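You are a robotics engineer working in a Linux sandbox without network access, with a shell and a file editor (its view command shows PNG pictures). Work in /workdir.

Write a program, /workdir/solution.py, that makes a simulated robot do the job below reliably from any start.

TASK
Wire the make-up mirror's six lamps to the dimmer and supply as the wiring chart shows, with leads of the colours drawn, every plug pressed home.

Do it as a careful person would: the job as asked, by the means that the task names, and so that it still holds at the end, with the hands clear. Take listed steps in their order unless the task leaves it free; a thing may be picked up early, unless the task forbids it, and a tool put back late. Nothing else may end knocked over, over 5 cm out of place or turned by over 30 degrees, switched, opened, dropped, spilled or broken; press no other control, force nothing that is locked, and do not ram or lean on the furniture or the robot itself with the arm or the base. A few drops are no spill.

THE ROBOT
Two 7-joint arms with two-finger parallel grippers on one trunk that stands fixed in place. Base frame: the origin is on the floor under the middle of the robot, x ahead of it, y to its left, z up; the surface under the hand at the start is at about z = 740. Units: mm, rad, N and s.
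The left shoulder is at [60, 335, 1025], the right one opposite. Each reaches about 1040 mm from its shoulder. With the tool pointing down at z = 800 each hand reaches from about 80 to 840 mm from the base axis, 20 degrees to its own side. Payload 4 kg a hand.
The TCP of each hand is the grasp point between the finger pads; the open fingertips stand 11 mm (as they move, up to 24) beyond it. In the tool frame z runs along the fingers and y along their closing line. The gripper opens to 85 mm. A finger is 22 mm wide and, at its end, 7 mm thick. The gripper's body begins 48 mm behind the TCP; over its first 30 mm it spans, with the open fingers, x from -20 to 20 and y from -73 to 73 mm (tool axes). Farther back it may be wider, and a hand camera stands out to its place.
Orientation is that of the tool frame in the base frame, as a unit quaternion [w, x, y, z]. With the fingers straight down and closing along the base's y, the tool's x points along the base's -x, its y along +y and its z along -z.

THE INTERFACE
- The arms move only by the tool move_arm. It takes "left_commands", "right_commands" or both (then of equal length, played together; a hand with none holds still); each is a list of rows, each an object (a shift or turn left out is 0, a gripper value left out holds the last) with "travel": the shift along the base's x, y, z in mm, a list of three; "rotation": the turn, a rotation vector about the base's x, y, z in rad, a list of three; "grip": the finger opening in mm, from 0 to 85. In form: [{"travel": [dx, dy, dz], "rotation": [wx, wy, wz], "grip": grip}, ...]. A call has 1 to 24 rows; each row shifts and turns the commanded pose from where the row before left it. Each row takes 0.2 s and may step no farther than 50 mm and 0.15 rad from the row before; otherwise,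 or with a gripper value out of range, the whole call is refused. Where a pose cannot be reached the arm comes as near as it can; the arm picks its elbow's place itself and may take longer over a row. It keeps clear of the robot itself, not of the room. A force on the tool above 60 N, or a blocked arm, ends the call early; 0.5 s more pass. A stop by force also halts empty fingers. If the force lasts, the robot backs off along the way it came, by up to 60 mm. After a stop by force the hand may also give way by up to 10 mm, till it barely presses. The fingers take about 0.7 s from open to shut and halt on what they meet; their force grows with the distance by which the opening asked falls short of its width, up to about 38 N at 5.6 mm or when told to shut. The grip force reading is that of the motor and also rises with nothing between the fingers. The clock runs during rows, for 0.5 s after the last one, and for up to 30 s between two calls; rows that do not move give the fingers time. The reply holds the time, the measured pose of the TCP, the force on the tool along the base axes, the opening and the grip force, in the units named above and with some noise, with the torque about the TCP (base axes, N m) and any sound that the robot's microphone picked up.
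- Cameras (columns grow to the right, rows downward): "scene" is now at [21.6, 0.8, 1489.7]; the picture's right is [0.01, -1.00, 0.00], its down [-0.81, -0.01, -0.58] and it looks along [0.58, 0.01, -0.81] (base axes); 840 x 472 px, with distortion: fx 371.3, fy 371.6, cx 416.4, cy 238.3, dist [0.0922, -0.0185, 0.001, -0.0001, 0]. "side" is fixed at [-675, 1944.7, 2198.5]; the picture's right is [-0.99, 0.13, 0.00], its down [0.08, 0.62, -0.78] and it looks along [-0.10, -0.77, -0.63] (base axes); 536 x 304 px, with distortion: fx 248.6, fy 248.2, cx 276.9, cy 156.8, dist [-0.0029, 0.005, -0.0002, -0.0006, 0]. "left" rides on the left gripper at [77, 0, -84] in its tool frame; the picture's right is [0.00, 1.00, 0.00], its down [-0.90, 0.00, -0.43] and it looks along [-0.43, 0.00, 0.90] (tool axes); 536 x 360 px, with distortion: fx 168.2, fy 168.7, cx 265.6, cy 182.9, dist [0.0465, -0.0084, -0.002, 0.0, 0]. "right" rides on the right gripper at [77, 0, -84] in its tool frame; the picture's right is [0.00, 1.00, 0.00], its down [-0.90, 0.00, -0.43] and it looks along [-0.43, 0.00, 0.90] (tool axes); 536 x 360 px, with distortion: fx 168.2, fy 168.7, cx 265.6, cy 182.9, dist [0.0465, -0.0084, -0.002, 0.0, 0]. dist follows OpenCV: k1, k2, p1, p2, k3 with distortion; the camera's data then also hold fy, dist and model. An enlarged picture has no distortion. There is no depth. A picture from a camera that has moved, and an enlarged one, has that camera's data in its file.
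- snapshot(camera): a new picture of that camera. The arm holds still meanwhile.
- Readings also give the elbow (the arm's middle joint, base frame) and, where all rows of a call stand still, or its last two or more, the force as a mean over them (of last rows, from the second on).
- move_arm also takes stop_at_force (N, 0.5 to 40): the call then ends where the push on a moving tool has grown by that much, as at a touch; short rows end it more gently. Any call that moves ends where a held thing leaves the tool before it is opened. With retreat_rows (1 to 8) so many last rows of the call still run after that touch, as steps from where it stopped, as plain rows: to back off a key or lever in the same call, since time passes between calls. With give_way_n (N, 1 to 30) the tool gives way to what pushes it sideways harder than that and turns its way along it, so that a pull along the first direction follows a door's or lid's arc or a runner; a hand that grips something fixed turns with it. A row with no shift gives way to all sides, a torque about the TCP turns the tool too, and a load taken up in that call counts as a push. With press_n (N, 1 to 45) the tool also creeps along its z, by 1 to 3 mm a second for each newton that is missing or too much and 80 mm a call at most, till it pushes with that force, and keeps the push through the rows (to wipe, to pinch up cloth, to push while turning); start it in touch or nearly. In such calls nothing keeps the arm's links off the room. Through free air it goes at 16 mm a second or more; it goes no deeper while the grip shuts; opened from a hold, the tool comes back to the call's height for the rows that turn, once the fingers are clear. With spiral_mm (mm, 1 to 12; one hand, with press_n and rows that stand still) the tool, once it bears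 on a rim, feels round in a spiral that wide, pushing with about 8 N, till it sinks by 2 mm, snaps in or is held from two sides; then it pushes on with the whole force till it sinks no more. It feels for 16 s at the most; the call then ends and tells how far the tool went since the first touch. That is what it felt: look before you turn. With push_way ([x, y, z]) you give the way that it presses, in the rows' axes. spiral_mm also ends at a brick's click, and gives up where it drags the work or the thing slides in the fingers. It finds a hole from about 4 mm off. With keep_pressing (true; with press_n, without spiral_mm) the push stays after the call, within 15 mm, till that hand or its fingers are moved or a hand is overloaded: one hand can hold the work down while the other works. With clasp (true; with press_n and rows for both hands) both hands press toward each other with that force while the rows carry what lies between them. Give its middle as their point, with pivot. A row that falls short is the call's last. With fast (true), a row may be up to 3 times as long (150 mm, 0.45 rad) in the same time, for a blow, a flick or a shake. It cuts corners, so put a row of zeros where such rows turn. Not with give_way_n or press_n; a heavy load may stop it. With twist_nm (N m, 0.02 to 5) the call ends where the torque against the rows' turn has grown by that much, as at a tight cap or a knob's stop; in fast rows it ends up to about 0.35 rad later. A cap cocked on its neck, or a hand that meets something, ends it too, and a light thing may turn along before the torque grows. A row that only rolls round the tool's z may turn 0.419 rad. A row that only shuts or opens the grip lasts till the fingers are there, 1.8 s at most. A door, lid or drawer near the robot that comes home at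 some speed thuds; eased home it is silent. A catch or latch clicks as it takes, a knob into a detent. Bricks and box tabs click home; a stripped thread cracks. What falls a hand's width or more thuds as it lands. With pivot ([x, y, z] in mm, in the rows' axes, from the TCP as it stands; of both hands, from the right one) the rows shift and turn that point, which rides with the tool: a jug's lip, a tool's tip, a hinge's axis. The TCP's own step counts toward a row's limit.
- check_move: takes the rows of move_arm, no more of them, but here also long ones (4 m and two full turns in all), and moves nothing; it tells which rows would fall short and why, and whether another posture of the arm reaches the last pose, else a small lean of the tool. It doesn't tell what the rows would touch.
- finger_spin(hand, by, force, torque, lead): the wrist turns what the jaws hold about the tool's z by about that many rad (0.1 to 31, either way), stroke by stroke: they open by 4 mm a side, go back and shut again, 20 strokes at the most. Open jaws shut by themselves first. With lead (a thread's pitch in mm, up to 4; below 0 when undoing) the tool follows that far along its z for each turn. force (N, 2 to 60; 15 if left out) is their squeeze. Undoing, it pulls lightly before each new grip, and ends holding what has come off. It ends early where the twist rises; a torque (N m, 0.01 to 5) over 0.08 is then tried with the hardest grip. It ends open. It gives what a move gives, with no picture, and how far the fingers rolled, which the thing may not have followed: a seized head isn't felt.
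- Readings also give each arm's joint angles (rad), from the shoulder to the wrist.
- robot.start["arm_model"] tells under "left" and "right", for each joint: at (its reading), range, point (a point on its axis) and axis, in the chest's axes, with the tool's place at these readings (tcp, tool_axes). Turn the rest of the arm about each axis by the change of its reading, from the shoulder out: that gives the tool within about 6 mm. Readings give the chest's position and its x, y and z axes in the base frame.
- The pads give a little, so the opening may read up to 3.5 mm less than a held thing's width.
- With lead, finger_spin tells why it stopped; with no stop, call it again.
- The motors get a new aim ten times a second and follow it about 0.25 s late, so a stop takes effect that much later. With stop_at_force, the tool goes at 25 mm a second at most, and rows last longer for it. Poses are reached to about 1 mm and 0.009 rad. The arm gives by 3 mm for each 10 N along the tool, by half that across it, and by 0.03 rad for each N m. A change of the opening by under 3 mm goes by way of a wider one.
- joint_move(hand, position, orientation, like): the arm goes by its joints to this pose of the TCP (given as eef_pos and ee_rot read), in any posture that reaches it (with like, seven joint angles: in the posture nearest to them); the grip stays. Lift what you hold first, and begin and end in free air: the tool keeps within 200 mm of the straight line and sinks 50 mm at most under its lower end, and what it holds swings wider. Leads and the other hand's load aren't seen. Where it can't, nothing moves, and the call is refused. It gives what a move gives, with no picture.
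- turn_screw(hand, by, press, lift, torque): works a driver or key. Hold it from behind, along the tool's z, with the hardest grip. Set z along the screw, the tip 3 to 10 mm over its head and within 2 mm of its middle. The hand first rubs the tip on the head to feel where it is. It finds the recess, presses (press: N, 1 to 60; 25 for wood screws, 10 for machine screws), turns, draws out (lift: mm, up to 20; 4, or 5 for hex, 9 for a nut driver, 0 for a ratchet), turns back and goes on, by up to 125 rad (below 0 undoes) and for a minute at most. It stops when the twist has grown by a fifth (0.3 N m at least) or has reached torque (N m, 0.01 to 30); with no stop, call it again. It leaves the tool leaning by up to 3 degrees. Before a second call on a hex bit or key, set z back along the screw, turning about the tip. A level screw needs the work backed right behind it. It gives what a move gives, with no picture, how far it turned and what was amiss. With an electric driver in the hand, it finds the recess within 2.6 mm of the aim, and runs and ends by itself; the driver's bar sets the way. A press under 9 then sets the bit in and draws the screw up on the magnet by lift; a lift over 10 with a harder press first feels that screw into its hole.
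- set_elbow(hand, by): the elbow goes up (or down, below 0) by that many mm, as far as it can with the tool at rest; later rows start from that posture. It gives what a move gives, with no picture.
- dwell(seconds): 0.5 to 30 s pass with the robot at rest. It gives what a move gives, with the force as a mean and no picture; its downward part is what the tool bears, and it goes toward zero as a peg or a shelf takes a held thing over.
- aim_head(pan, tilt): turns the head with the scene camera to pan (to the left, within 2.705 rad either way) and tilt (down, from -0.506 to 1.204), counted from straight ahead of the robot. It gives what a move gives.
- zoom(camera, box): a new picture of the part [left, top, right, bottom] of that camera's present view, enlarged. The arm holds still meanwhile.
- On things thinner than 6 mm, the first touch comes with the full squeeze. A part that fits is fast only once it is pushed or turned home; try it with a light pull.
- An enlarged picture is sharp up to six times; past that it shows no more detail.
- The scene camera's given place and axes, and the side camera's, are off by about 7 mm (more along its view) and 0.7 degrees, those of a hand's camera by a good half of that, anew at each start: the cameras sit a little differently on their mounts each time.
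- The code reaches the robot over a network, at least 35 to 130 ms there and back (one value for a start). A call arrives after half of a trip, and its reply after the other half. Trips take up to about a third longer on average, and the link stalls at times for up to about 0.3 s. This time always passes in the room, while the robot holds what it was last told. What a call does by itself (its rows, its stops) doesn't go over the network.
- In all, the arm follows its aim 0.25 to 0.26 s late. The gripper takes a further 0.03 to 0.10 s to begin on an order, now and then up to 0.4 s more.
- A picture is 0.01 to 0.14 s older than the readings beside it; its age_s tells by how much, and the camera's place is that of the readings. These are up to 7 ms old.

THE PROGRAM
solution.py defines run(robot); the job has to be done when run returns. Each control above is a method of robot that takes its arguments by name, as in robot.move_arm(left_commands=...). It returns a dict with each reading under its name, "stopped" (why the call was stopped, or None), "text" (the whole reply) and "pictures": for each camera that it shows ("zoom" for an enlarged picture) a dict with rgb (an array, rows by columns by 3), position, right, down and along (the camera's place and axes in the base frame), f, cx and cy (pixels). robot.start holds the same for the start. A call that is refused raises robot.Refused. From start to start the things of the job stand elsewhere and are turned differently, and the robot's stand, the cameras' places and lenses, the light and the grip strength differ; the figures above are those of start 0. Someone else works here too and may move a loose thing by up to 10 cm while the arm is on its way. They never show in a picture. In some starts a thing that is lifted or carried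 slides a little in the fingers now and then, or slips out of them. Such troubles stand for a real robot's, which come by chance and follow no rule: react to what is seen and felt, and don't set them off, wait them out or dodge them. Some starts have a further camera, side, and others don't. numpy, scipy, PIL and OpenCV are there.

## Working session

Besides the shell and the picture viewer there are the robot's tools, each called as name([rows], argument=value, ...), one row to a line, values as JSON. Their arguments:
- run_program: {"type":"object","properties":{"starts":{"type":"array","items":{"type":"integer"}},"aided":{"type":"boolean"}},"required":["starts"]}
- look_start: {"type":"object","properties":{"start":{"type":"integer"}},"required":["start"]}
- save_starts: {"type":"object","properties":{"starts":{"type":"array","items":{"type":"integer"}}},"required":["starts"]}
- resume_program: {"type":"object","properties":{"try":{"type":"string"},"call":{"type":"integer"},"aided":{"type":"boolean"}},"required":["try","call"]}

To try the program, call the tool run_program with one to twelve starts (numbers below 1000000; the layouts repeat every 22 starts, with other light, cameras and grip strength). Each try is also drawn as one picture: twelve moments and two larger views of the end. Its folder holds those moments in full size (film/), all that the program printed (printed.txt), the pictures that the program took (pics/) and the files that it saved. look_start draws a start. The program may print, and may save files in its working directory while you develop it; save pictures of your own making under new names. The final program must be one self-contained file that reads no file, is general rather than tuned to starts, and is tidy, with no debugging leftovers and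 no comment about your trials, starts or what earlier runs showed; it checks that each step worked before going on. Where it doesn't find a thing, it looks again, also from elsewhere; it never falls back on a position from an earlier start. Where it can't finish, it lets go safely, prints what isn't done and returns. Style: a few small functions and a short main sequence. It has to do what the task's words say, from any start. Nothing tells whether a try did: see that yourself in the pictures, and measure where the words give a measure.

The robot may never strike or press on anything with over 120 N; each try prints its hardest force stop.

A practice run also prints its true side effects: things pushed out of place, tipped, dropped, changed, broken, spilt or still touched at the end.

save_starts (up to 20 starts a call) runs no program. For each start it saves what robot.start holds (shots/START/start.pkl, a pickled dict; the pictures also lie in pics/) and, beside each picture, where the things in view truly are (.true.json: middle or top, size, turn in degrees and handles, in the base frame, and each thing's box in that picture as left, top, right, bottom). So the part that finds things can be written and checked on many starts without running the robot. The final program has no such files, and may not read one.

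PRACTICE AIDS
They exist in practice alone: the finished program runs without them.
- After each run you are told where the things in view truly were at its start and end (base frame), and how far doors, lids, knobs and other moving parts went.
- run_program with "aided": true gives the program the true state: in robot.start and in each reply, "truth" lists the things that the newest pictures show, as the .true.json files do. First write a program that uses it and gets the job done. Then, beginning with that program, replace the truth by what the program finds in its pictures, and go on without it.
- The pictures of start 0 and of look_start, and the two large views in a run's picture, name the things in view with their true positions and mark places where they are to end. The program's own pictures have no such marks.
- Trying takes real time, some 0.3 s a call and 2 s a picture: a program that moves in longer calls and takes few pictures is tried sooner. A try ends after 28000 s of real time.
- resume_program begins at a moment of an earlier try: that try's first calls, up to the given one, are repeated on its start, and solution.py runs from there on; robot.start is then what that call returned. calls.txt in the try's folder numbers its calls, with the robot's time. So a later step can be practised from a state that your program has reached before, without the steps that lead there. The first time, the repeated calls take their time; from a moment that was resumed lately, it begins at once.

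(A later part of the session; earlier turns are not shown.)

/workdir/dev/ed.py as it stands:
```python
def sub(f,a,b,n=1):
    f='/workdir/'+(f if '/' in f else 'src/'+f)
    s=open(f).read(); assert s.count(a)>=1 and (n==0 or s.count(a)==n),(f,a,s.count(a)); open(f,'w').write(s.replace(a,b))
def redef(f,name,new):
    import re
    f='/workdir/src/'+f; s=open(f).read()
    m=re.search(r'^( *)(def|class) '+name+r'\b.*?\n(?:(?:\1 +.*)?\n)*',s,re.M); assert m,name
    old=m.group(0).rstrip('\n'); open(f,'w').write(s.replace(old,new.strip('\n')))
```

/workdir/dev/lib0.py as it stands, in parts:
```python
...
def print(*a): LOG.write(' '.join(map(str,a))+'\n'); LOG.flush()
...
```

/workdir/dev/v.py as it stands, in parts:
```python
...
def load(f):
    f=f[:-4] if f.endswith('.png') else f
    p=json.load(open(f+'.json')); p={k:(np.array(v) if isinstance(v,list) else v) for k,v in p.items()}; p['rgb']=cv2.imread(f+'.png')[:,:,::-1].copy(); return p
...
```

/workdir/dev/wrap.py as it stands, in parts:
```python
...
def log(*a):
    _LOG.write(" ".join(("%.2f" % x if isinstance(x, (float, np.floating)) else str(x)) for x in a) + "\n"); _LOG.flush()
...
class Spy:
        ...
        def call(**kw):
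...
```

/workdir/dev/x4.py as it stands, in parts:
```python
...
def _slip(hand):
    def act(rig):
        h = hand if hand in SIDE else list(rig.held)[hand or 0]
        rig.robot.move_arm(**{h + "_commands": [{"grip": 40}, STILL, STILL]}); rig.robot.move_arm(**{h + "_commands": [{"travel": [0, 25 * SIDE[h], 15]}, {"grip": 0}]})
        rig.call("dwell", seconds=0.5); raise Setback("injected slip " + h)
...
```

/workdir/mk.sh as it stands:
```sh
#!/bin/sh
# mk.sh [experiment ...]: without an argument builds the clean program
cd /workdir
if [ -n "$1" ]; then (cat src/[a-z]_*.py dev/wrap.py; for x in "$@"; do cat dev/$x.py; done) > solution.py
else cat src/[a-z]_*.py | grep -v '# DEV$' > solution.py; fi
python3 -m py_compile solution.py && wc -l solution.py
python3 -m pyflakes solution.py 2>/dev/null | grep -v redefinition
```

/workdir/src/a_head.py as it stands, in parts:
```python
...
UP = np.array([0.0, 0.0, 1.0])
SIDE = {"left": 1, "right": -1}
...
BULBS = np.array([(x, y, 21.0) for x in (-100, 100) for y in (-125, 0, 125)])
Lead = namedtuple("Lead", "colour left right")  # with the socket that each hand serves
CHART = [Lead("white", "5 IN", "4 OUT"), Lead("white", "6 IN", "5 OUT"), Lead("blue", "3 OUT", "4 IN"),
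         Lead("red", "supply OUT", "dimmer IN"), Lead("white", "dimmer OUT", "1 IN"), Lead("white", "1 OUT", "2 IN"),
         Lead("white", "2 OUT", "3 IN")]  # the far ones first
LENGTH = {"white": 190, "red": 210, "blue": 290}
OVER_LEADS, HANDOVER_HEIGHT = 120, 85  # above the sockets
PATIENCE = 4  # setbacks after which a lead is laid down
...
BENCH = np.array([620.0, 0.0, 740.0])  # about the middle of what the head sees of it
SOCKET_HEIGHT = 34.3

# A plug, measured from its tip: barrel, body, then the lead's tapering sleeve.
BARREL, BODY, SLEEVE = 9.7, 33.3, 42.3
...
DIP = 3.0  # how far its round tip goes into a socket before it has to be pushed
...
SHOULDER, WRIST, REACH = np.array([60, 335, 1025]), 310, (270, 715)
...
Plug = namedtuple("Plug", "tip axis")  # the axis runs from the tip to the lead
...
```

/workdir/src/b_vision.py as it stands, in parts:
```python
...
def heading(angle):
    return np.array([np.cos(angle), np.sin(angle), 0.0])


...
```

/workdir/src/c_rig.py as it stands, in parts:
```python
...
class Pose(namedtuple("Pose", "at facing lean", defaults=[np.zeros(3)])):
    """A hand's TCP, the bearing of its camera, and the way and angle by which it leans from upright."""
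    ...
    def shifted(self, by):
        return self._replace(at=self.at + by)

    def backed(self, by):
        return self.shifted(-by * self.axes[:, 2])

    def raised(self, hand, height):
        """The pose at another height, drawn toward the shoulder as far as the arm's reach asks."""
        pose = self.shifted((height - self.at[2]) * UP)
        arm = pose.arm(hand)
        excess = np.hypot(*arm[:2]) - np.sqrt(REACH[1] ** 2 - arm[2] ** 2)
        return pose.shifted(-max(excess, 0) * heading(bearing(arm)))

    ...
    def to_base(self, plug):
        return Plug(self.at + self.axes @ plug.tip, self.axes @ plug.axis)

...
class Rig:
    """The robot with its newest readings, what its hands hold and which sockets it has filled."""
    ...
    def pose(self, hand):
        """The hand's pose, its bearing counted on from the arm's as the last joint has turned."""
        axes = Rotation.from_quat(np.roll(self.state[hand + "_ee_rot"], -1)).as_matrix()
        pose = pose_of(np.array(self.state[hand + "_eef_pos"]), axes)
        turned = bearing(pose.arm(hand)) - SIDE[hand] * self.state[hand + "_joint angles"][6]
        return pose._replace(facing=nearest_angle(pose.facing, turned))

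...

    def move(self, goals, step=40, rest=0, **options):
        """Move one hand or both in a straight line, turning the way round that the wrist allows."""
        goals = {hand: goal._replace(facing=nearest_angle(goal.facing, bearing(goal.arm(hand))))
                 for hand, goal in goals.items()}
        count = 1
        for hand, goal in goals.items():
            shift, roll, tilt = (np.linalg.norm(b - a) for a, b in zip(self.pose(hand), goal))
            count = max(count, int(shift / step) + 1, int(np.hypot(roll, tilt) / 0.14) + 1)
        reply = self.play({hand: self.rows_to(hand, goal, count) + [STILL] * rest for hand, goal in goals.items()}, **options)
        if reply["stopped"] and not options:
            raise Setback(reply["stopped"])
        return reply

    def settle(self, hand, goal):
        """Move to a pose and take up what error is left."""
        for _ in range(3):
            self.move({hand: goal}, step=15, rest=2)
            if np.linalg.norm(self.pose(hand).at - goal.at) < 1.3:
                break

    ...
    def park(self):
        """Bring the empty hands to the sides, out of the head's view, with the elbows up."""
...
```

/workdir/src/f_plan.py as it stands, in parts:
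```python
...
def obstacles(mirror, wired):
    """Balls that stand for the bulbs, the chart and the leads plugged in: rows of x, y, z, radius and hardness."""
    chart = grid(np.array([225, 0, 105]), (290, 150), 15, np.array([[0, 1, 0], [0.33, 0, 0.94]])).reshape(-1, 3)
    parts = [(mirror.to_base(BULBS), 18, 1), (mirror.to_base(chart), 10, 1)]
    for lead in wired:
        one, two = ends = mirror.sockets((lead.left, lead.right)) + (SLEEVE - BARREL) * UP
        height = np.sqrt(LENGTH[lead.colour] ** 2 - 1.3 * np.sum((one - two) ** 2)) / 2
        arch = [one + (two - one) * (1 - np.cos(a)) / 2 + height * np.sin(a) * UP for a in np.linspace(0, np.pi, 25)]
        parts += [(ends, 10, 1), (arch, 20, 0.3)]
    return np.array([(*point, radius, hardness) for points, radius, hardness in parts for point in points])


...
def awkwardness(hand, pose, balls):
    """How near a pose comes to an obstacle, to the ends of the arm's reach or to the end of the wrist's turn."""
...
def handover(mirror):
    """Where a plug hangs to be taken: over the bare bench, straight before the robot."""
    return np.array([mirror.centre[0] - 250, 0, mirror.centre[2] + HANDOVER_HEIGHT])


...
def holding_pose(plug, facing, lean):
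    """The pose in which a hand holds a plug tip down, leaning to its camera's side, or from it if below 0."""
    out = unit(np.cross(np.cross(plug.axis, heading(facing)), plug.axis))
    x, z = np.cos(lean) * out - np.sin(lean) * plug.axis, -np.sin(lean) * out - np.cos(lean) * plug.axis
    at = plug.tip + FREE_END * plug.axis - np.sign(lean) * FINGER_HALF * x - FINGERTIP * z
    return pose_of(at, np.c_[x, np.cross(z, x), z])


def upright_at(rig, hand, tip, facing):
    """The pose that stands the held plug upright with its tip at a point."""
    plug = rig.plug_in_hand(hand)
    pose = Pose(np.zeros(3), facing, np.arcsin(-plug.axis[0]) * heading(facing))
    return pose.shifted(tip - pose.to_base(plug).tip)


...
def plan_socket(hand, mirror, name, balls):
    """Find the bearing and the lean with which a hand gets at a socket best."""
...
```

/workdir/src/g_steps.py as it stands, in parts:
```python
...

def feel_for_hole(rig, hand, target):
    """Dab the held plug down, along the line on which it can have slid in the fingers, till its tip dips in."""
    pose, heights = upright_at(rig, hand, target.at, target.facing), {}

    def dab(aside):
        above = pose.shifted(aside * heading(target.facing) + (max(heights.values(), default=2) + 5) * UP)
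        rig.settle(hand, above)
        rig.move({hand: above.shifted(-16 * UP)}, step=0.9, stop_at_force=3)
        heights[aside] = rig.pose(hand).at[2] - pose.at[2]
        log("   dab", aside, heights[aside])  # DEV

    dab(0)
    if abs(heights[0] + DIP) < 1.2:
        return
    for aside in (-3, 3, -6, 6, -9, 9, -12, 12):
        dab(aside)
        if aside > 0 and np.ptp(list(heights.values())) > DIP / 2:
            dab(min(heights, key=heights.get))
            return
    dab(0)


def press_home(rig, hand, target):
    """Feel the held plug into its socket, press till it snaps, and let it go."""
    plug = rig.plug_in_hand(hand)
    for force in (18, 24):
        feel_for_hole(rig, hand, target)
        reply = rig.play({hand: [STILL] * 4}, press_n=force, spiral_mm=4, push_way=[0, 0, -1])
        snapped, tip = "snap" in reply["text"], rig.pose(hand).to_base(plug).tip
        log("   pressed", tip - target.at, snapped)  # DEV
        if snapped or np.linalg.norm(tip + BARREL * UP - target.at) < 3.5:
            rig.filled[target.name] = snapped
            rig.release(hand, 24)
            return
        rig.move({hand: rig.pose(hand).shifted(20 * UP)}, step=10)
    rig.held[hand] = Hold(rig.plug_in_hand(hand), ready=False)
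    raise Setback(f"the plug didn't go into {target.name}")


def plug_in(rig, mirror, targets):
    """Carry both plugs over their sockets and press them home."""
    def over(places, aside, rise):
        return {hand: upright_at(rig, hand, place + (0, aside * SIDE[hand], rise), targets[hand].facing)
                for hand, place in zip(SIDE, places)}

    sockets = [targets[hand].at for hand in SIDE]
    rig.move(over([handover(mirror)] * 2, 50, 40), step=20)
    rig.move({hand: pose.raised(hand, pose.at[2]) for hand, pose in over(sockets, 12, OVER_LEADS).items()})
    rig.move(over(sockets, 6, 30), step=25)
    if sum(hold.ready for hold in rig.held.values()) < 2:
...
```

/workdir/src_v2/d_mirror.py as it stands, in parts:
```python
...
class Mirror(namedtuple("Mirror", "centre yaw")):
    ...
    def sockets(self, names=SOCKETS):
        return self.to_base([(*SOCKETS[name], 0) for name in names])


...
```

```bash
cd /workdir && cat > dev/w1.py <<'P'
import pickle, json, glob, numpy as np, cv2
tiles=[]
for s in range(22):
    st=pickle.load(open(f'/workdir/shots/{s}/start.pkl','rb')); p=st['pictures']['scene']
    X,Y=np.meshgrid(np.arange(1100,100,-5.),np.arange(1000,-1000,-5.),indexing='ij')
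    P=np.stack([X,Y,X*0+740],-1)-p['position']
    L=P@np.array([p['right'],p['down'],p['along']]).T
    sl=L[...,:2]/L[...,2:]; r2=(sl**2).sum(-1,keepdims=True); d=p.get('dist',[0,0])
    px=(p['f']*sl*(1+d[0]*r2+d[1]*r2*r2)+(p['cx'],p['cy'])).astype(np.float32)
    im=cv2.remap(p['rgb'],px,None,cv2.INTER_LINEAR)
    for y in (-500,-600,-700,500,700):
        c=int((1000-y)/5); im[::4,c]=(0,255,0)
    cv2.putText(im,str(s),(5,20),0,.7,(255,255,0),2)
    tiles.append(im)
tiles+= [tiles[0]*0]*2
cv2.imwrite('/workdir/v/a.png',np.vstack([np.hstack(tiles[i:i+4]) for i in range(0,24,4)])[...,::-1])
P
python3 dev/w1.py
```

```text
(no output)
```

View /workdir/v/a.png

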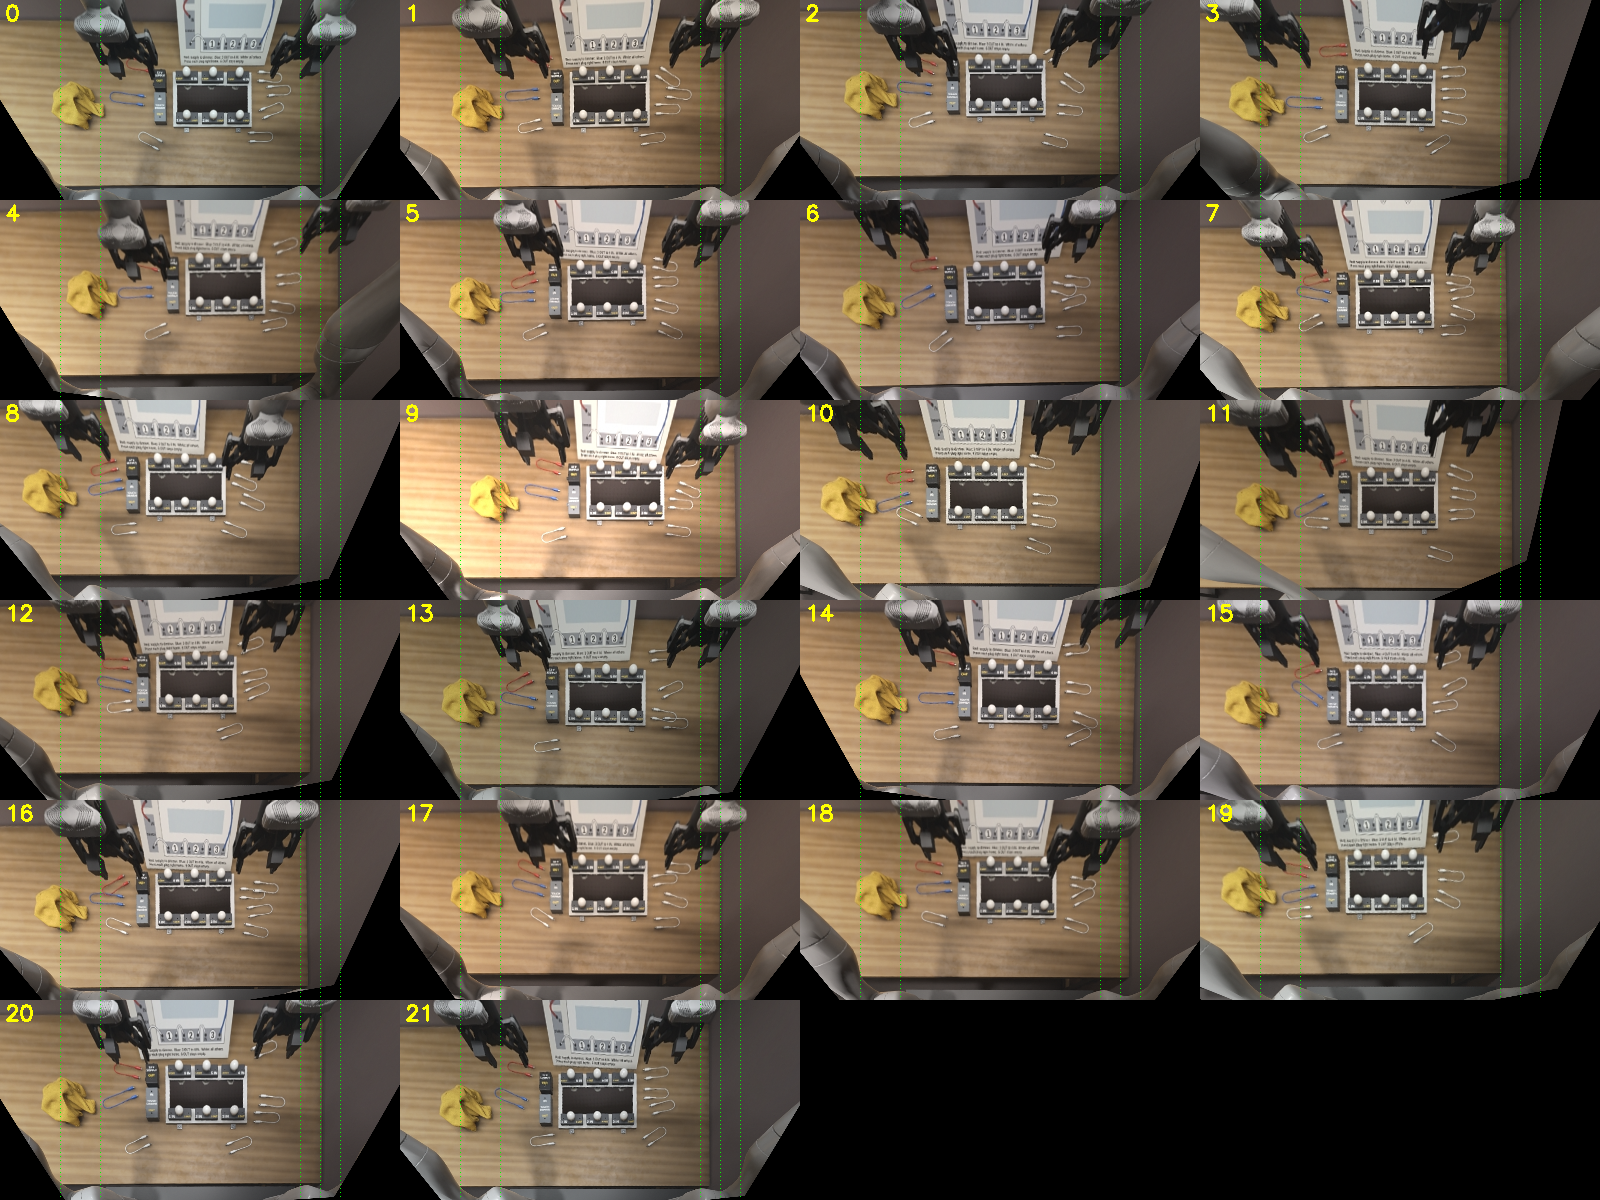

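```bash
cd /workdir && cat > dev/w2.py <<'P'
import sys,re,glob,pickle,numpy as np
from scipy.spatial.transform import Rotation as R
m=pickle.load(open('/workdir/shots/0/start.pkl','rb'))['arm_model']['right']
def fk(q):
    pts=np.array(m['point']+[m['tcp']],float); ax=np.array(m['axis'],float)
    for i in range(7):
        r=R.from_rotvec(ax[i]*(q[i]-m['at'][i])); pts[i+1:]=r.apply(pts[i+1:]-pts[i])+pts[i]
        if i<6: ax[i+1:]=r.apply(ax[i+1:])
    return pts+(0,0,1025)
for run in sys.argv[1:]:
  for d in sorted(glob.glob(f'/workdir/runs/{run}_*')):
    rows=[];lead='-';my=None
    try: f=open(d+'/log.txt')
    except: continue
    for l in f:
        if l.startswith('MIRROR'): mx,my=[float(x) for x in re.search(r'\[(.*?)\]',l).group(1).split()[:2]]
        if l.startswith('LEAD'): lead=re.search("left='(.*?)'",l).group(1)
        k=re.search(r'# (\d+).* R \[.*?q(\[.*?\]) ey(-?\d+)',l)
        if k:
            q=eval(k.group(2)); p=fk(q); rows.append((int(k.group(1)),lead,int(k.group(3)),p[5][1],q))
    if my is None: continue
    wall=my-570
    out={}
    for n,lead,ey,wy,q in rows:
        o=out.setdefault(lead,[999,0,999,0])
        if ey-wall<o[0]: o[:2]=ey-wall,n
        if wy-wall<o[2]: o[2:]=wy-wall,n
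    print(d.split('/')[-1],f'{mx:.0f} {my:.0f}',' | '.join(f'{k}: e{o[0]:.0f}#{o[1]} w{o[2]:.0f}' for k,o in out.items()))
P
python3 dev/w2.py 020 025 026 027 033
```

```text
020_start19 647 70 -: e162#3 w171 | 5 IN: e171#30 w136 | 6 IN: e164#81 w149 | supply OUT: e176#133 w147 | 3 OUT: e96#246 w32
020_start2 650 -31 -: e228#19 w235 | 5 IN: e213#86 w187 | 6 IN: e265#87 w272 | supply OUT: e265#144 w254 | 3 OUT: e152#257 w50
020_start3 600 21 -: e213#30 w196 | 5 IN: e212#59 w171 | 6 IN: e222#98 w196 | supply OUT: e214#141 w185 | 3 OUT: e120#250 w21
020_start6 597 -31 -: e207#18 w254 | 5 IN: e255#43 w153 | 6 IN: e260#80 w267 | supply OUT: e261#134 w272 | 3 OUT: e152#240 w71 | dimmer OUT: e151#241 w73 | 1 OUT: e263#314 w285 | 2 OUT: e261#353 w194
020_start8 649 71 -: e163#3 w165 | 5 IN: e157#46 w134 | 6 IN: e151#114 w146 | supply OUT: e179#136 w152 | 3 OUT: e99#246 w30 | dimmer OUT: e150#279 w164 | 1 OUT: e175#302 w183 | 2 OUT: e151#387 w146
025_start47 597 20 -: e210#31 w184 | 5 IN: e211#32 w184 | 6 IN: e210#86 w184 | 3 OUT: e155#195 w94 | supply OUT: e205#197 w215 | dimmer OUT: e212#248 w221 | 1 OUT: e207#317 w210 | 2 OUT: e207#370 w210
025_start50 599 -31 -: e228#19 w261 | 5 IN: e263#46 w257 | 6 IN: e277#84 w285 | 3 OUT: e178#191 w143 | supply OUT: e257#209 w266 | dimmer OUT: e256#263 w256 | 1 OUT: e253#316 w267 | 2 OUT: e261#370 w233
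025_start52 647 71 -: e162#18 w170 | 5 IN: e170#31 w176 | 6 IN: e148#113 w139 | 3 OUT: e169#185 w129 | supply OUT: e173#201 w154 | dimmer OUT: e154#271 w133 | 1 OUT: e179#299 w152 | 2 OUT: e161#349 w152
025_start53 648 -131 -: e276#20 w358 | 5 IN: e320#85 w250 | 6 IN: e373#103 w348 | 3 OUT: e236#204 w148 | supply OUT: e336#234 w366 | dimmer OUT: e329#300 w341 | 1 OUT: e360#338 w268 | 2 OUT: e355#431 w249
025_start55 599 18 -: e194#18 w217 | 5 IN: e214#60 w229 | 6 IN: e228#101 w236 | 3 OUT: e158#216 w120 | supply OUT: e206#244 w217 | dimmer OUT: e207#317 w199 | 1 OUT: e208#370 w223 | 2 OUT: e186#427 w212
026_start53 648 -131 -: e280#20 w358 | 5 IN: e317#83 w263 | 6 IN: e370#85 w348 | 3 OUT: e235#194 w157 | supply OUT: e360#196 w366 | dimmer OUT: e355#282 w329 | 1 OUT: e369#320 w280 | 2 OUT: e359#393 w292
026_start55 599 18 -: e194#18 w217 | 5 IN: e216#61 w199 | 6 IN: e234#85 w205 | 3 OUT: e167#195 w158 | supply OUT: e208#197 w217 | dimmer OUT: e213#254 w223 | 1 OUT: e212#318 w223 | 2 OUT: e183#373 w212
027_start7 598 19 -: e164#19 w216 | 5 IN: e209#83 w192 | 6 IN: e90#174 w222 | 3 OUT: e112#264 w101 | supply OUT: e184#266 w185 | dimmer OUT: e197#353 w204 | 1 OUT: e196#529 w185 | 2 OUT: e130#634 w198
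033_start12 647 19 -: e187#18 w210 | 5 IN: e215#30 w222 | 6 IN: e216#84 w205 | 3 OUT: e193#251 w113 | supply OUT: e208#568 w185 | dimmer OUT: e223#322 w198 | 1 OUT: e205#410 w211 | 2 OUT: e67#550 w198
033_start16 597 20 -: e192#18 w215 | 5 IN: e221#45 w228 | 6 IN: e210#108 w217 | 3 OUT: e194#222 w105 | supply OUT: e220#223 w197 | dimmer OUT: e209#291 w217 | 1 OUT: e211#336 w222 | 2 OUT: e202#415 w210
```

```bash
cd /workdir && for r in "168 177" "261 265" "628 637"; do set -- $r; awk -v a=$1 -v b=$2 '/^  # /{n=$2} n>=a && n<=b' runs/027_start7/log.txt | grep -v "lying\|zoom" | sed 's/F\[[^]]*\]//g; s/move_arm//; s/L \[[^e]*ey[0-9]*/L../' | cut -c1-140; echo; done; grep -h "set_elbow" runs/*/log.txt | cut -c1-260 | head -5
```

```text
  # 168  t 275.50 L.. R [381.9, 31.6, 924.4]  w10.7 q[0.6, 0.5, -0.3, 1.6, 0.2, 1.1, -0.6] ey-203  
   INHAND right [ 1.6  0.2 -0.5 -1. ] t 275.50
  # 169  t 276.50 L.. R [347.7, 32.1, 924.0]  w10.7 q[0.7, 0.5, -0.3, 1.6, 0.2, 1.0, -0.7] ey-209  
  # 170  t 279.10 L.. R [349.5, -85.2, 1057.1]  w10.7 q[-0.9, 0.3, -1.5, 1.9, -0.2, 1.0, 1.1] ey-418  
  # 171  t 280.90 L.. R [348.4, -83.9, 953.6]  w10.7 q[-0.6, 0.4, -1.2, 2.1, -0.1, 0.6, 1.1] ey-432  
  # 172  t 282.40 R [348.3, -98.1, 947.7]  w10.7 q[-0.6, 0.4, -1.2, 2.1, -0.1, 0.6, 1.1] ey-438 {'stop_at_force': 3} 
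  # 173  t 283.70 R [348.4, -98.3, 947.7]  w70.5 q[-0.6, 0.4, -1.2, 2.1, -0.1, 0.6, 1.1] ey-440  
  # 174  t 284.70 R [348.0, -137.8, 967.3]  w70.5 q[-0.9, 0.4, -1.3, 2.1, -0.1, 0.7, 1.2] ey-461  
  # 175  t 285.50 R [348.1, -137.8, 967.7]  w70.5 q[-0.9, 0.4, -1.3, 2.1, -0.1, 0.7, 1.2] ey-461  
  # 176  t 290.20 L.. R [387.8, -121.3, 911.6]  w70.5 q[-0.2, 0.5, -0.4, 2.0, -0.6, 0.9, -0.9] ey-381  
  # 177  t 293.20 R [368.0, -59.9, 881.1]  w70.5 q[-0.1, 0.6, -0.5, 2.0, -0.7, 0.7, -1.0] ey-360  

  # 261  t 427.90 R [698.6, -155.4, 820.8]  w10.8 q[-0.2, 1.1, -0.3, 1.0, -0.5, 1.1, -1.2] ey-417  
  # 262  t 431.60 R [698.4, -156.3, 807.0]  w10.8 q[-0.2, 1.2, -0.4, 1.0, -0.5, 1.1, -1.2] ey-425 {'press_n': 18} ['the right tool went sinc
   pressed [-0.19  0.27 -9.21] True
  # 263  t 432.60 R [698.4, -156.3, 806.9]  w23.6 q[-0.2, 1.2, -0.4, 1.0, -0.5, 1.1, -1.2] ey-425  
  # 264  t 433.80 L.. R [698.4, -188.5, 837.7]  w23.6 q[-0.3, 1.1, -0.3, 1.0, -0.5, 1.2, -1.2] ey-439  
  # 265  t 434.90 L.. R [698.4, -188.5, 944.5]  w23.6 q[-0.3, 1.0, -0.3, 0.9, -0.5, 1.4, -1.3] ey-428  
LEAD Lead(colour='red', left='supply OUT', right='dimmer IN')

  # 628  t 1047.10 R [366.9, 9.4, 836.7]  w70.1 q[-0.0, 0.8, -0.5, 2.0, -0.8, 0.5, -0.9] ey-339  
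   hanging [-0.54  0.1  -1.34] [-0.18 -0.18  0.97] 0.65 0.59 gap 0.18
  # 631  t 1048.90 R [367.4, 9.2, 836.2]  w10.7 q[-0.0, 0.8, -0.5, 2.0, -0.8, 0.6, -0.9] ey-335  
  # 632  t 1051.20 L.. R [345.7, -56.2, 945.2]  w10.7 q[0.0, 0.1, -0.5, 2.4, -1.3, 0.2, -1.4] ey-334  
  # 633  t 1052.80 L.. R [496.0, -81.2, 940.0]  w10.7 q[0.0, 0.4, -0.3, 2.0, -0.9, 0.4, -1.6] ey-328  
  # 634  t 1054.20 L.. R [496.0, -77.8, 849.9]  w10.7 q[-0.3, 0.7, -0.8, 2.1, -1.2, -0.1, -1.1] ey-421  
  # 635  t 1055.50 L..  
  # 636  t 1065.20 L.. {'press_n': 18} ['the left tool went since the first touch: [-0.2, -4.4, -12.2]', 'stopped in row 4 (left hand): it s
   pressed [  0.12  -5.38 -17.63] False
  # 637  t 1066.30 L..  
```

```bash
cd /workdir && for t in 033_start12 033_start16; do grep -B3 -A1 "SLID" runs/$t/log.txt | sed 's/move_arm //; s/q\[[^]]*\] ey[-0-9]*//g' | cut -c1-200; done; grep -h "pressed" runs/033_*/log.txt | tr -s ' ' | tr '\n' ';'
```

```text
  # 231 t 402.50 L [547.5, -132.8, 818.5] F[-0.2, 0.4, 0.7] w10.5  {'stop_at_force': 3} ["stopped in row 9 (left hand): the force on the tool changed by as much as was asked; the commanded pose now li
   dab 6 0.09
  # 232 t 403.90 L [548.3, -149.1, 822.7] F[-0.2, 0.1, 0.0] w10.5   
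   SLID left [ 1.5 -0.2 -1.3  5.5] t 403.90
  # 233 t 405.10 L [547.5, -148.8, 824.1] F[0.8, 0.2, 0.3] w10.5   
--
   dab -3 -0.00
  # 308 t 540.30 R [646.9, 264.1, 824.4] F[0.6, -0.7, -1.0] w10.8   
  # 309 t 543.20 R [647.3, 265.4, 817.1] F[0.9, 0.6, -0.3] w10.8  {'stop_at_force': 3} ["stopped in row 11 (right hand): the force on the tool changed by as much as was asked; the commanded pose now l
   SLID right [-0.7 -0.4  1.3  3.4] t 543.20
   dab 3 -2.10
  # 142 t 249.70 R [694.4, 54.9, 815.4] F[1.1, -0.5, 0.3] w10.5  {'stop_at_force': 3} ["stopped in row 14 (right hand): the force on the tool changed by as much as was asked; the commanded pose now li
   dab 0 -2.64
  # 143 t 259.10 R [694.2, 54.4, 807.0] F[0.4, 0.0, 1.4] w10.5  {'press_n': 18} ['the right tool went since the first touch: [-0.1, -0.1, -5.7]', 'heard: snap', 'stopped in row 4 (right hand): it sank
   SLID right [-0.1  0.  -1.3  3.3] t 259.10
   pressed [  1.01   0.49 -10.97] True
--
   dab 6 0.36
  # 205 t 366.10 L [496.1, -136.1, 824.4] F[0.0, 0.4, 0.0] w10.9   
  # 206 t 368.80 L [497.2, -135.9, 816.5] F[0.9, -0.9, -1.2] w10.9  {'stop_at_force': 3} ["stopped in row 11 (left hand): the force on the tool changed by as much as was asked; the commanded pose now 
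   SLID left [ 0.1 -0.3  0.7  5.7] t 368.80
   dab 3 -2.24
 pressed [ 0.82 -0.45 -10.46] True; pressed [ 0.98 0.05 -9.8 ] True; pressed [ 0.34 0.82 -9.53] True; pressed [ 0.18 -0.08 -9.08] True; pressed [ 0.68 -1.03 -9.37] True; pressed [ 0.98 1.4 -10.38] True; pressed [ 0.44 -0.04 -10.02] True; pressed [ 0.59 -2.29 -9.02] True; pressed [ 0.59 -0.44 -9.94] True; pressed [ 0.63 2.39 -9.33] True; pressed [-0.39 -0.52 -9.34] True; pressed [ 0.78 -1.94 -8.61] True; pressed [ 0.04 -0.17 -8.98] True; pressed [ 0.69 0.5 -8.85] True; pressed [ 1.31 -0.28 -8.96] True; pressed [ 1.49 1.1 -10.55] True; pressed [ 1.35 0.12 -9.87] True; pressed [ 1.01 0.49 -10.97] True; pressed [ 1.5 2.2 -9.12] True; pressed [ 1.98 2.44 -9.9 ] True; pressed [ 1.24 0.17 -9.74] True; pressed [ 0.95 0.89 -10.06] True; pressed [ 1.03 -0.77 -9.74] True; pressed [ 0.98 1.47 -10.28] True; pressed [ 0.59 -0.64 -9.77] True; pressed [ 1.19 -0.04 -8.81] True; pressed [ 0.99 -0.53 -9.46] True; pressed [ 1.35 -0.01 -9.61] True;
```

```bash
cd /workdir && cat dev/ed.py && cat > dev/x6.py <<'P'
def run(robot):
    rig = Rig(Spy(robot))
    try:
        rig.park()
        mirror = Mirror(np.array([599., 71, 775]), 0.0)
        f = -np.radians(120)
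        def at(tip): return holding_pose(Plug(np.array(tip, float), UP), f, np.radians(44))
        s = mirror.sockets(["3 IN"])[0]
        def elbow():
            with suppress(Setback):
                r = rig.call("set_elbow", hand="right", by=200); log(r["text"][-300:])
        elbow()
        rig.move({"right": Pose(np.array([382., 31, 924]), 1.2)})
        rig.move({"right": Pose(np.array([349., -85, 1057]), 1.57)})
        elbow()
        rig.move({"right": Pose(np.array([349., -137, 960]), 1.57, 0.5 * heading(-1.57))})
        elbow()
        rig.move({"right": at(handover(mirror) + (0, -50, 40))}, step=20)
        elbow()
        rig.move({"right": at(s + (0, -12, 120))})
        elbow()
        rig.move({"right": at(s + (0, -6, 40))}, step=25)
        elbow()
        rig.move({"right": at(s + (0, -6, 15))}, step=25)
        rig.move({"right": rig.pose("right").backed(45)}, step=15)
        rig.move({"right": rig.pose("right").raised("right", 950)})
        rig.park()
    except Exception:
        log(traceback.format_exc())
P
./mk.sh x6
```

```text
def sub(f,a,b,n=1):
    f='/workdir/'+(f if '/' in f else 'src/'+f)
    s=open(f).read(); assert s.count(a)>=1 and (n==0 or s.count(a)==n),(f,a,s.count(a)); open(f,'w').write(s.replace(a,b))
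def redef(f,name,new):
    import re
    f='/workdir/src/'+f; s=open(f).read()
    m=re.search(r'^( *)(def|class) '+name+r'\b.*?\n(?:(?:\1 +.*)?\n)*',s,re.M); assert m,name
    old=m.group(0).rstrip('\n'); open(f,'w').write(s.replace(old,new.strip('\n')))
1112 solution.py
```

run_program(starts=[15], aided=true)

```text
start 15: the program ran to its end; ended at 27 s after 14 calls; force stops 0; side effects: none; picture: runs/034_start15/film.png
truly, at the start (base frame, mm): red link lead middle [737.0, 485.0, 743.0]; red barrel plug middle [738.0, 408.0, 745.0], turned 12.0 degrees; red barrel plug middle [780.0, 422.0, 745.0], turned -154.0 degrees; blue link lead middle [645.0, 485.0, 742.0]; blue barrel plug middle [574.0, 421.0, 745.0], turned -34.0 degrees; blue barrel plug middle [610.0, 396.0, 745.0], turned 145.0 degrees; white link lead middle [383.0, 374.0, 743.0]; white barrel plug middle [381.0, 302.0, 745.0], turned 12.0 degrees; white barrel plug middle [423.0, 315.0, 745.0], turned -158.0 degrees; white link lead middle [374.0, -237.0, 743.0]; white barrel plug middle [389.0, -168.0, 745.0], turned -26.0 degrees; white barrel plug middle [427.0, -190.0, 745.0], turned 145.0 degrees; white link lead middle [572.0, -244.0, 743.0]; white barrel plug middle [538.0, -181.0, 745.0], turned 15.0 degrees; white barrel plug middle [581.0, -173.0, 745.0], turned -174.0 degrees; white link lead middle [677.0, -291.0, 743.0]
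truly, at the end (base frame, mm): red link lead middle [737.0, 485.0, 743.0]; red barrel plug middle [738.0, 408.0, 745.0], turned 12.0 degrees; red barrel plug middle [780.0, 422.0, 745.0], turned -154.0 degrees; blue link lead middle [645.0, 485.0, 742.0]; blue barrel plug middle [574.0, 421.0, 745.0], turned -34.0 degrees; blue barrel plug middle [610.0, 396.0, 745.0], turned 145.0 degrees; white link lead middle [383.0, 374.0, 743.0]; white barrel plug middle [381.0, 302.0, 745.0], turned 12.0 degrees; white barrel plug middle [423.0, 315.0, 745.0], turned -158.0 degrees; white link lead middle [374.0, -237.0, 743.0]; white barrel plug middle [389.0, -168.0, 745.0], turned -26.0 degrees; white barrel plug middle [427.0, -190.0, 745.0], turned 145.0 degrees; white link lead middle [572.0, -244.0, 743.0]; white barrel plug middle [538.0, -181.0, 745.0], turned 15.0 degrees; white barrel plug middle [581.0, -173.0, 745.0], turned -174.0 degrees; white link lead middle [677.0, -291.0, 743.0]
```

```bash
cd /workdir && cut -c1-220 runs/034_start15/log.txt | grep -v "^right_\|^chest\|^head\|^left_" | head -60
```

```text
  # 1 aim_head t 1.20  
  # 2 snapshot {'camera': 'scene'}
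  # 3 move_arm t 6.50 L [399.4, 469.8, 1019.7] F[-0.2, 0.1, 0.6] w85.2 q[-0.8, 0.2, -0.5, 1.7, 0.1, 1.2, 0.3] ey395 R [420.5, -336.4, 1018.8] F[-0.6, 0.0, 0.3] w85.3 q[-0.1, 0.2, -0.1, 1.8, 0.0, 1.2, -0.0] ey-344  
  # 4 joint_move t 8.60 L [400.2, 469.9, 1020.7] F[0.4, -0.8, 0.4] w85.2 q[-0.4, 0.2, -0.0, 1.8, 0.0, 1.2, 0.4] ey360  
  # 5 set_elbow t 9.50 R [420.4, -335.7, 1019.0] F[1.0, -0.3, 1.0] w85.3 q[-0.1, 0.2, -0.1, 1.8, 0.0, 1.2, -0.0] ey-341  ['right hand out of reach, approached as far as the arm can: row 1']
joint angles: [-0.119, 0.166, -0.119, 1.77, 0.024, 1.211, -0.009]
right hand out of reach, approached as far as the arm can: row 1
  # 6 move_arm t 12.40 R [382.2, 31.4, 924.2] F[1.0, 1.6, 0.7] w85.3 q[0.5, 0.6, -0.5, 1.6, 0.3, 1.1, 0.1] ey-219  
  # 7 move_arm t 14.00 R [349.9, -85.9, 1058.0] F[-0.5, -0.3, -0.3] w85.3 q[0.2, 0.2, -0.6, 1.6, 0.1, 1.3, 0.7] ey-318  
  # 8 set_elbow t 14.90 R [350.2, -85.6, 1057.5] F[0.8, 1.3, 0.6] w85.3 q[0.2, 0.2, -0.6, 1.6, 0.1, 1.4, 0.7] ey-318  ['right hand out of reach, approached as far as the arm can: row 1']
t_joint angles: [0.199, 0.23, -0.623, 1.606, 0.133, 1.354, 0.733]
right hand out of reach, approached as far as the arm can: row 1
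  # 9 move_arm t 16.50 R [348.1, -136.6, 960.2] F[-0.8, -0.3, -1.1] w85.3 q[-0.7, 0.3, -1.0, 2.1, -0.4, 0.7, 1.6] ey-405  
  # 10 set_elbow t 17.90 R [348.4, -136.7, 960.6] F[-0.4, 0.5, -0.4] w85.3 q[-0.5, 0.2, -0.8, 2.1, -0.5, 0.8, 1.7] ey-377  ['right hand out of reach, approached as far as the arm can: row 1']
_joint angles: [-0.518, 0.204, -0.775, 2.147, -0.49, 0.78, 1.672]
right hand out of reach, approached as far as the arm can: row 1
  # 11 move_arm t 23.30 R [346.5, -66.4, 942.9] F[-0.1, 0.5, 0.2] w85.3 q[-0.2, 0.1, -0.6, 2.5, -1.7, 0.3, -0.5] ey-350  
  # 12 move_arm t 24.50 R [345.9, -58.1, 940.5] F[-0.5, 0.9, 0.6] w85.3 q[-0.1, 0.2, -0.6, 2.5, -2.1, 0.3, -0.5] ey-346  
  # 13 set_elbow t 25.40 R [346.3, -58.2, 940.8] F[-0.1, 0.5, 0.6] w85.3 q[-0.1, 0.2, -0.6, 2.5, -2.1, 0.3, -0.5] ey-346  ['right hand out of reach, approached as far as the arm can: row 1']
int angles: [-0.106, 0.168, -0.618, 2.515, -2.105, 0.337, -0.539]
right hand out of reach, approached as far as the arm can: row 1
  # 14 move_arm t 27.30 R [486.7, -35.7, 936.3] F[0.8, -0.3, 0.3] w85.3 q[-0.4, 0.6, -1.0, 2.1, -1.6, -0.1, -0.8] ey-434  ['the right upper arm leant on something, up to 17 N', 'stops so far: 1', 'stopped in row 4 (right
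Traceback (most recent call last):
  File "solution.py", line 1103, in run
    rig.move({"right": at(s + (0, -12, 120))})
    ~~~~~~~~^^^^^^^^^^^^^^^^^^^^^^^^^^^^^^^^^^
  File "solution.py", line 324, in move
    raise Setback(reply["stopped"])
<run_path>.Setback: stopped in row 4 (right hand): the arm was blocked (upper arm on something outside); the commanded pose is now the measured one
```

```bash
cd /workdir && cp -r src src_v3 && cd dev && python3 - <<'P'
from ed import *
sub('a_head.py','''CHART = [Lead("white", "5 IN", "4 OUT"), Lead("white", "6 IN", "5 OUT"), Lead("blue", "3 OUT", "4 IN"),
         Lead("red", "supply OUT", "dimmer IN"), Lead("white", "dimmer OUT", "1 IN"), Lead("white", "1 OUT", "2 IN"),
         Lead("white", "2 OUT", "3 IN")]  # the far ones first''','''CHART = [Lead("white", "5 IN", "4 OUT"), Lead("white", "6 IN", "5 OUT"), Lead("white", "2 OUT", "3 IN"),
         Lead("blue", "3 OUT", "4 IN"), Lead("red", "supply OUT", "dimmer IN"), Lead("white", "dimmer OUT", "1 IN"),
         Lead("white", "1 OUT", "2 IN")]  # in an order that leaves the hands and arms most room''')
sub('a_head.py','OVER_LEADS, HANDOVER_HEIGHT = 120, 85','OVER_LEADS, HANDOVER_HEIGHT = 120, 85')
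sub('a_head.py','SOCKET_HEIGHT = 34.3\n','SOCKET_HEIGHT = 34.3\nROOM_ON_RIGHT = 545  # from the mirror\'s middle, short of the wall\n')
sub('f_plan.py','''    """Balls that stand for the bulbs, the chart and the leads plugged in: rows of x, y, z, radius and hardness."""''','''    """Balls that stand for bulbs, chart, wall and the leads plugged in: rows of x, y, z, radius and hardness."""''')
sub('f_plan.py','''    parts = [(mirror.to_base(BULBS), 18, 1), (mirror.to_base(chart), 10, 1)]
''','''    parts = [(mirror.to_base(BULBS), 18, 1), (mirror.to_base(chart), 10, 1),
             (mirror.to_base([(0, -ROOM_ON_RIGHT - 1e5, 0)]), 1e5, 1)]
''')
sub('c_rig.py','''        count = 1
        for hand, goal in goals.items():
''','''        count = 1
        for hand, goal in goals.items():
            self.tuck_elbow(hand)
''')
sub('c_rig.py','''    def move(self, goals''','''    def tuck_elbow(self, hand):
        """Raise an elbow that has drifted outward."""
        if SIDE[hand] * self.state[hand + "_elbow"][1] > SHOULDER[1] + 45 and abs(self.state[hand + "_joint angles"][2]) > 0.7:
            with suppress(Setback):
                self.call("set_elbow", hand=hand, by=200)

    def move(self, goals''')
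redef('g_steps.py','feel_for_hole','''
def feel_for_hole(rig, hand, target, in_doubt):
    """Dab the held plug down, along the line on which it can have slid in the fingers, till its tip dips in."""
    pose, depths = upright_at(rig, hand, target.at, target.facing), {}

    def dab(aside):
        above = pose.shifted(aside * heading(target.facing) + (5 - min(depths.values(), default=-2)) * UP)
        rig.settle(hand, above)
        rig.move({hand: above.shifted(-16 * UP)}, step=0.9, stop_at_force=3)
        depths[aside] = pose.at[2] - rig.pose(hand).at[2]
        log("   dab", aside, depths[aside])  # DEV

    dab(0)
    if 0.3 < depths[0] < DIP + 1.2 and not in_doubt:
        return
    for aside in (-3, 3, -6, 6, -9, 9, -12, 12):
        dab(aside)
        if aside > 0 and np.ptp(list(depths.values())) > DIP / 4:
            break
    deepest = max(depths, key=lambda aside: depths[aside] - abs(aside) / 30)
    if deepest != aside:
        dab(deepest)
''')
sub('g_steps.py','''    for force in (18, 24):
        feel_for_hole(rig, hand, target)''','''    for force, in_doubt in ((18, False), (24, True)):
        feel_for_hole(rig, hand, target, in_doubt)''')
sub('g_steps.py','''    def over(places, aside, rise):
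        return {hand: upright_at(rig, hand, place + (0, aside * SIDE[hand], rise), targets[hand].facing)
                for hand, place in zip(SIDE, places)}

    sockets = [targets[hand].at for hand in SIDE]
    rig.move(over([handover(mirror)] * 2, 50, 40), step=20)
    rig.move({hand: pose.raised(hand, pose.at[2]) for hand, pose in over(sockets, 12, OVER_LEADS).items()})
    rig.move(over(sockets, 6, 30), step=25)''','''    def over_sockets(aside, rise):
        return {hand: upright_at(rig, hand, target.at + (0, aside * SIDE[hand], rise), target.facing)
                for hand, target in targets.items()}

    rig.move({hand: upright_at(rig, hand, handover(mirror) + (0, 50 * side, 50), side * np.pi / 2)
              for hand, side in SIDE.items()}, step=20)
    rig.move({hand: pose.raised(hand, pose.at[2]) for hand, pose in over_sockets(12, OVER_LEADS + 15).items()})
    rig.move(over_sockets(6, 30), step=25)''')
P
cd .. && cat > dev/t16.py <<'P'
exec(''.join(open(f).read() for f in sorted(__import__('glob').glob('/workdir/src/[a-z]_*.py'))))
for c in ((599,70),(649,70),(599,-30),(649,-130),(599,-130)):
    m=Mirror(np.array([*c,775.]),0.); out=[]
    for i,lead in enumerate(CHART):
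        b=obstacles(m,CHART[:i])
        for h in SIDE:
            t=plan_socket(h,m,getattr(lead,h),b); p=holding_pose(Plug(t.at-BARREL*UP,UP),t.facing,t.lean)
            out.append(f"{t.name[:5]}:{np.degrees(t.facing):.0f}/{np.degrees(t.lean):.0f} c{awkwardness(h,p,b):.0f}")
    print(c,'  '.join(out))
P
python3 dev/t16.py; ./mk.sh x2
```

```text
(599, 70) 5 IN:90/39 c1  4 OUT:-90/39 c1  6 IN:90/39 c1  5 OUT:-120/39 c18  2 OUT:90/39 c1  3 IN:-90/39 c1  3 OUT:60/39 c18  4 IN:-90/44 c0  suppl:90/39 c0  dimme:-90/39 c0  dimme:90/39 c0  1 IN:-90/39 c1  1 OUT:120/39 c15  2 IN:-60/39 c18
(649, 70) 5 IN:90/39 c1  4 OUT:-90/39 c1  6 IN:90/39 c1  5 OUT:-120/39 c18  2 OUT:90/39 c1  3 IN:-90/39 c1  3 OUT:60/39 c18  4 IN:-90/44 c0  suppl:90/39 c0  dimme:-100/44 c0  dimme:90/39 c0  1 IN:-90/39 c1  1 OUT:120/39 c15  2 IN:-60/39 c18
(599, -30) 5 IN:90/39 c1  4 OUT:-90/39 c1  6 IN:90/39 c1  5 OUT:-120/39 c18  2 OUT:90/39 c1  3 IN:-90/39 c1  3 OUT:60/39 c18  4 IN:-90/44 c0  suppl:90/39 c0  dimme:-90/39 c0  dimme:90/39 c0  1 IN:-90/39 c1  1 OUT:60/39 c15  2 IN:-120/39 c18
(649, -130) 5 IN:105/39 c2  4 OUT:-90/39 c1  6 IN:90/39 c1  5 OUT:-120/39 c18  2 OUT:90/39 c1  3 IN:-90/39 c1  3 OUT:70/39 c22  4 IN:-90/44 c0  suppl:90/39 c0  dimme:-90/39 c0  dimme:90/39 c0  1 IN:-90/39 c1  1 OUT:120/39 c15  2 IN:-120/39 c18
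(599, -130) 5 IN:90/39 c1  4 OUT:-90/39 c1  6 IN:90/39 c1  5 OUT:-120/39 c18  2 OUT:90/39 c1  3 IN:-90/39 c1  3 OUT:60/39 c18  4 IN:-90/44 c0  suppl:90/39 c0  dimme:-90/39 c0  dimme:90/39 c0  1 IN:-90/39 c1  1 OUT:60/39 c15  2 IN:-120/39 c18
1109 solution.py
```

```bash
cd /workdir && cat dev/x5.py; cd dev && python3 - <<'P'
from ed import *
sub('f_plan.py','''        arch = [one + (two - one) * (1 - np.cos(a)) / 2 + height * np.sin(a) * UP for a in np.linspace(0, np.pi, 25)]''','''        rise = height * np.array([0.1, 0, 1])  # leads tend to lean away from the robot
        arch = [one + (two - one) * (1 - np.cos(a)) / 2 + np.sin(a) * rise for a in np.linspace(0, np.pi, 25)]''')
P
cd ..; python3 dev/t16.py; ./mk.sh x2 x5
```

```text
_press_home = press_home
def press_home(rig, hand, target):
    _press_home(rig, hand, target)
    if hand == "right" and target.name in ("5 OUT", "2 IN", "3 IN"):
        keep("press", [rig.look("scene", target.at + (0, 20, 50), 130)])
(599, 70) 5 IN:90/39 c1  4 OUT:-90/39 c1  6 IN:90/39 c1  5 OUT:-120/39 c17  2 OUT:90/39 c1  3 IN:-90/39 c1  3 OUT:115/39 c19  4 IN:-90/44 c0  suppl:90/39 c0  dimme:-90/39 c0  dimme:90/39 c0  1 IN:-90/39 c1  1 OUT:120/39 c15  2 IN:-110/39 c20
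(649, 70) 5 IN:90/39 c1  4 OUT:-90/39 c1  6 IN:90/39 c1  5 OUT:-120/39 c17  2 OUT:90/39 c1  3 IN:-90/39 c1  3 OUT:115/39 c18  4 IN:-90/44 c0  suppl:90/39 c0  dimme:-100/44 c0  dimme:90/39 c0  1 IN:-90/39 c1  1 OUT:120/39 c15  2 IN:-115/39 c18
(599, -30) 5 IN:90/39 c1  4 OUT:-90/39 c1  6 IN:90/39 c1  5 OUT:-120/39 c17  2 OUT:90/39 c1  3 IN:-90/39 c1  3 OUT:60/39 c20  4 IN:-90/44 c0  suppl:90/39 c0  dimme:-90/39 c0  dimme:90/39 c0  1 IN:-90/39 c1  1 OUT:120/39 c15  2 IN:-120/39 c17
(649, -130) 5 IN:105/39 c2  4 OUT:-90/39 c1  6 IN:90/39 c1  5 OUT:-120/39 c17  2 OUT:90/39 c1  3 IN:-90/39 c1  3 OUT:70/39 c23  4 IN:-90/44 c0  suppl:90/39 c0  dimme:-90/39 c0  dimme:90/39 c0  1 IN:-90/39 c1  1 OUT:120/39 c15  2 IN:-120/39 c17
(599, -130) 5 IN:90/39 c1  4 OUT:-90/39 c1  6 IN:90/39 c1  5 OUT:-120/39 c17  2 OUT:90/39 c1  3 IN:-90/39 c1  3 OUT:60/39 c20  4 IN:-90/44 c0  suppl:90/39 c0  dimme:-90/39 c0  dimme:90/39 c0  1 IN:-90/39 c1  1 OUT:115/39 c15  2 IN:-120/39 c17
1116 solution.py
```

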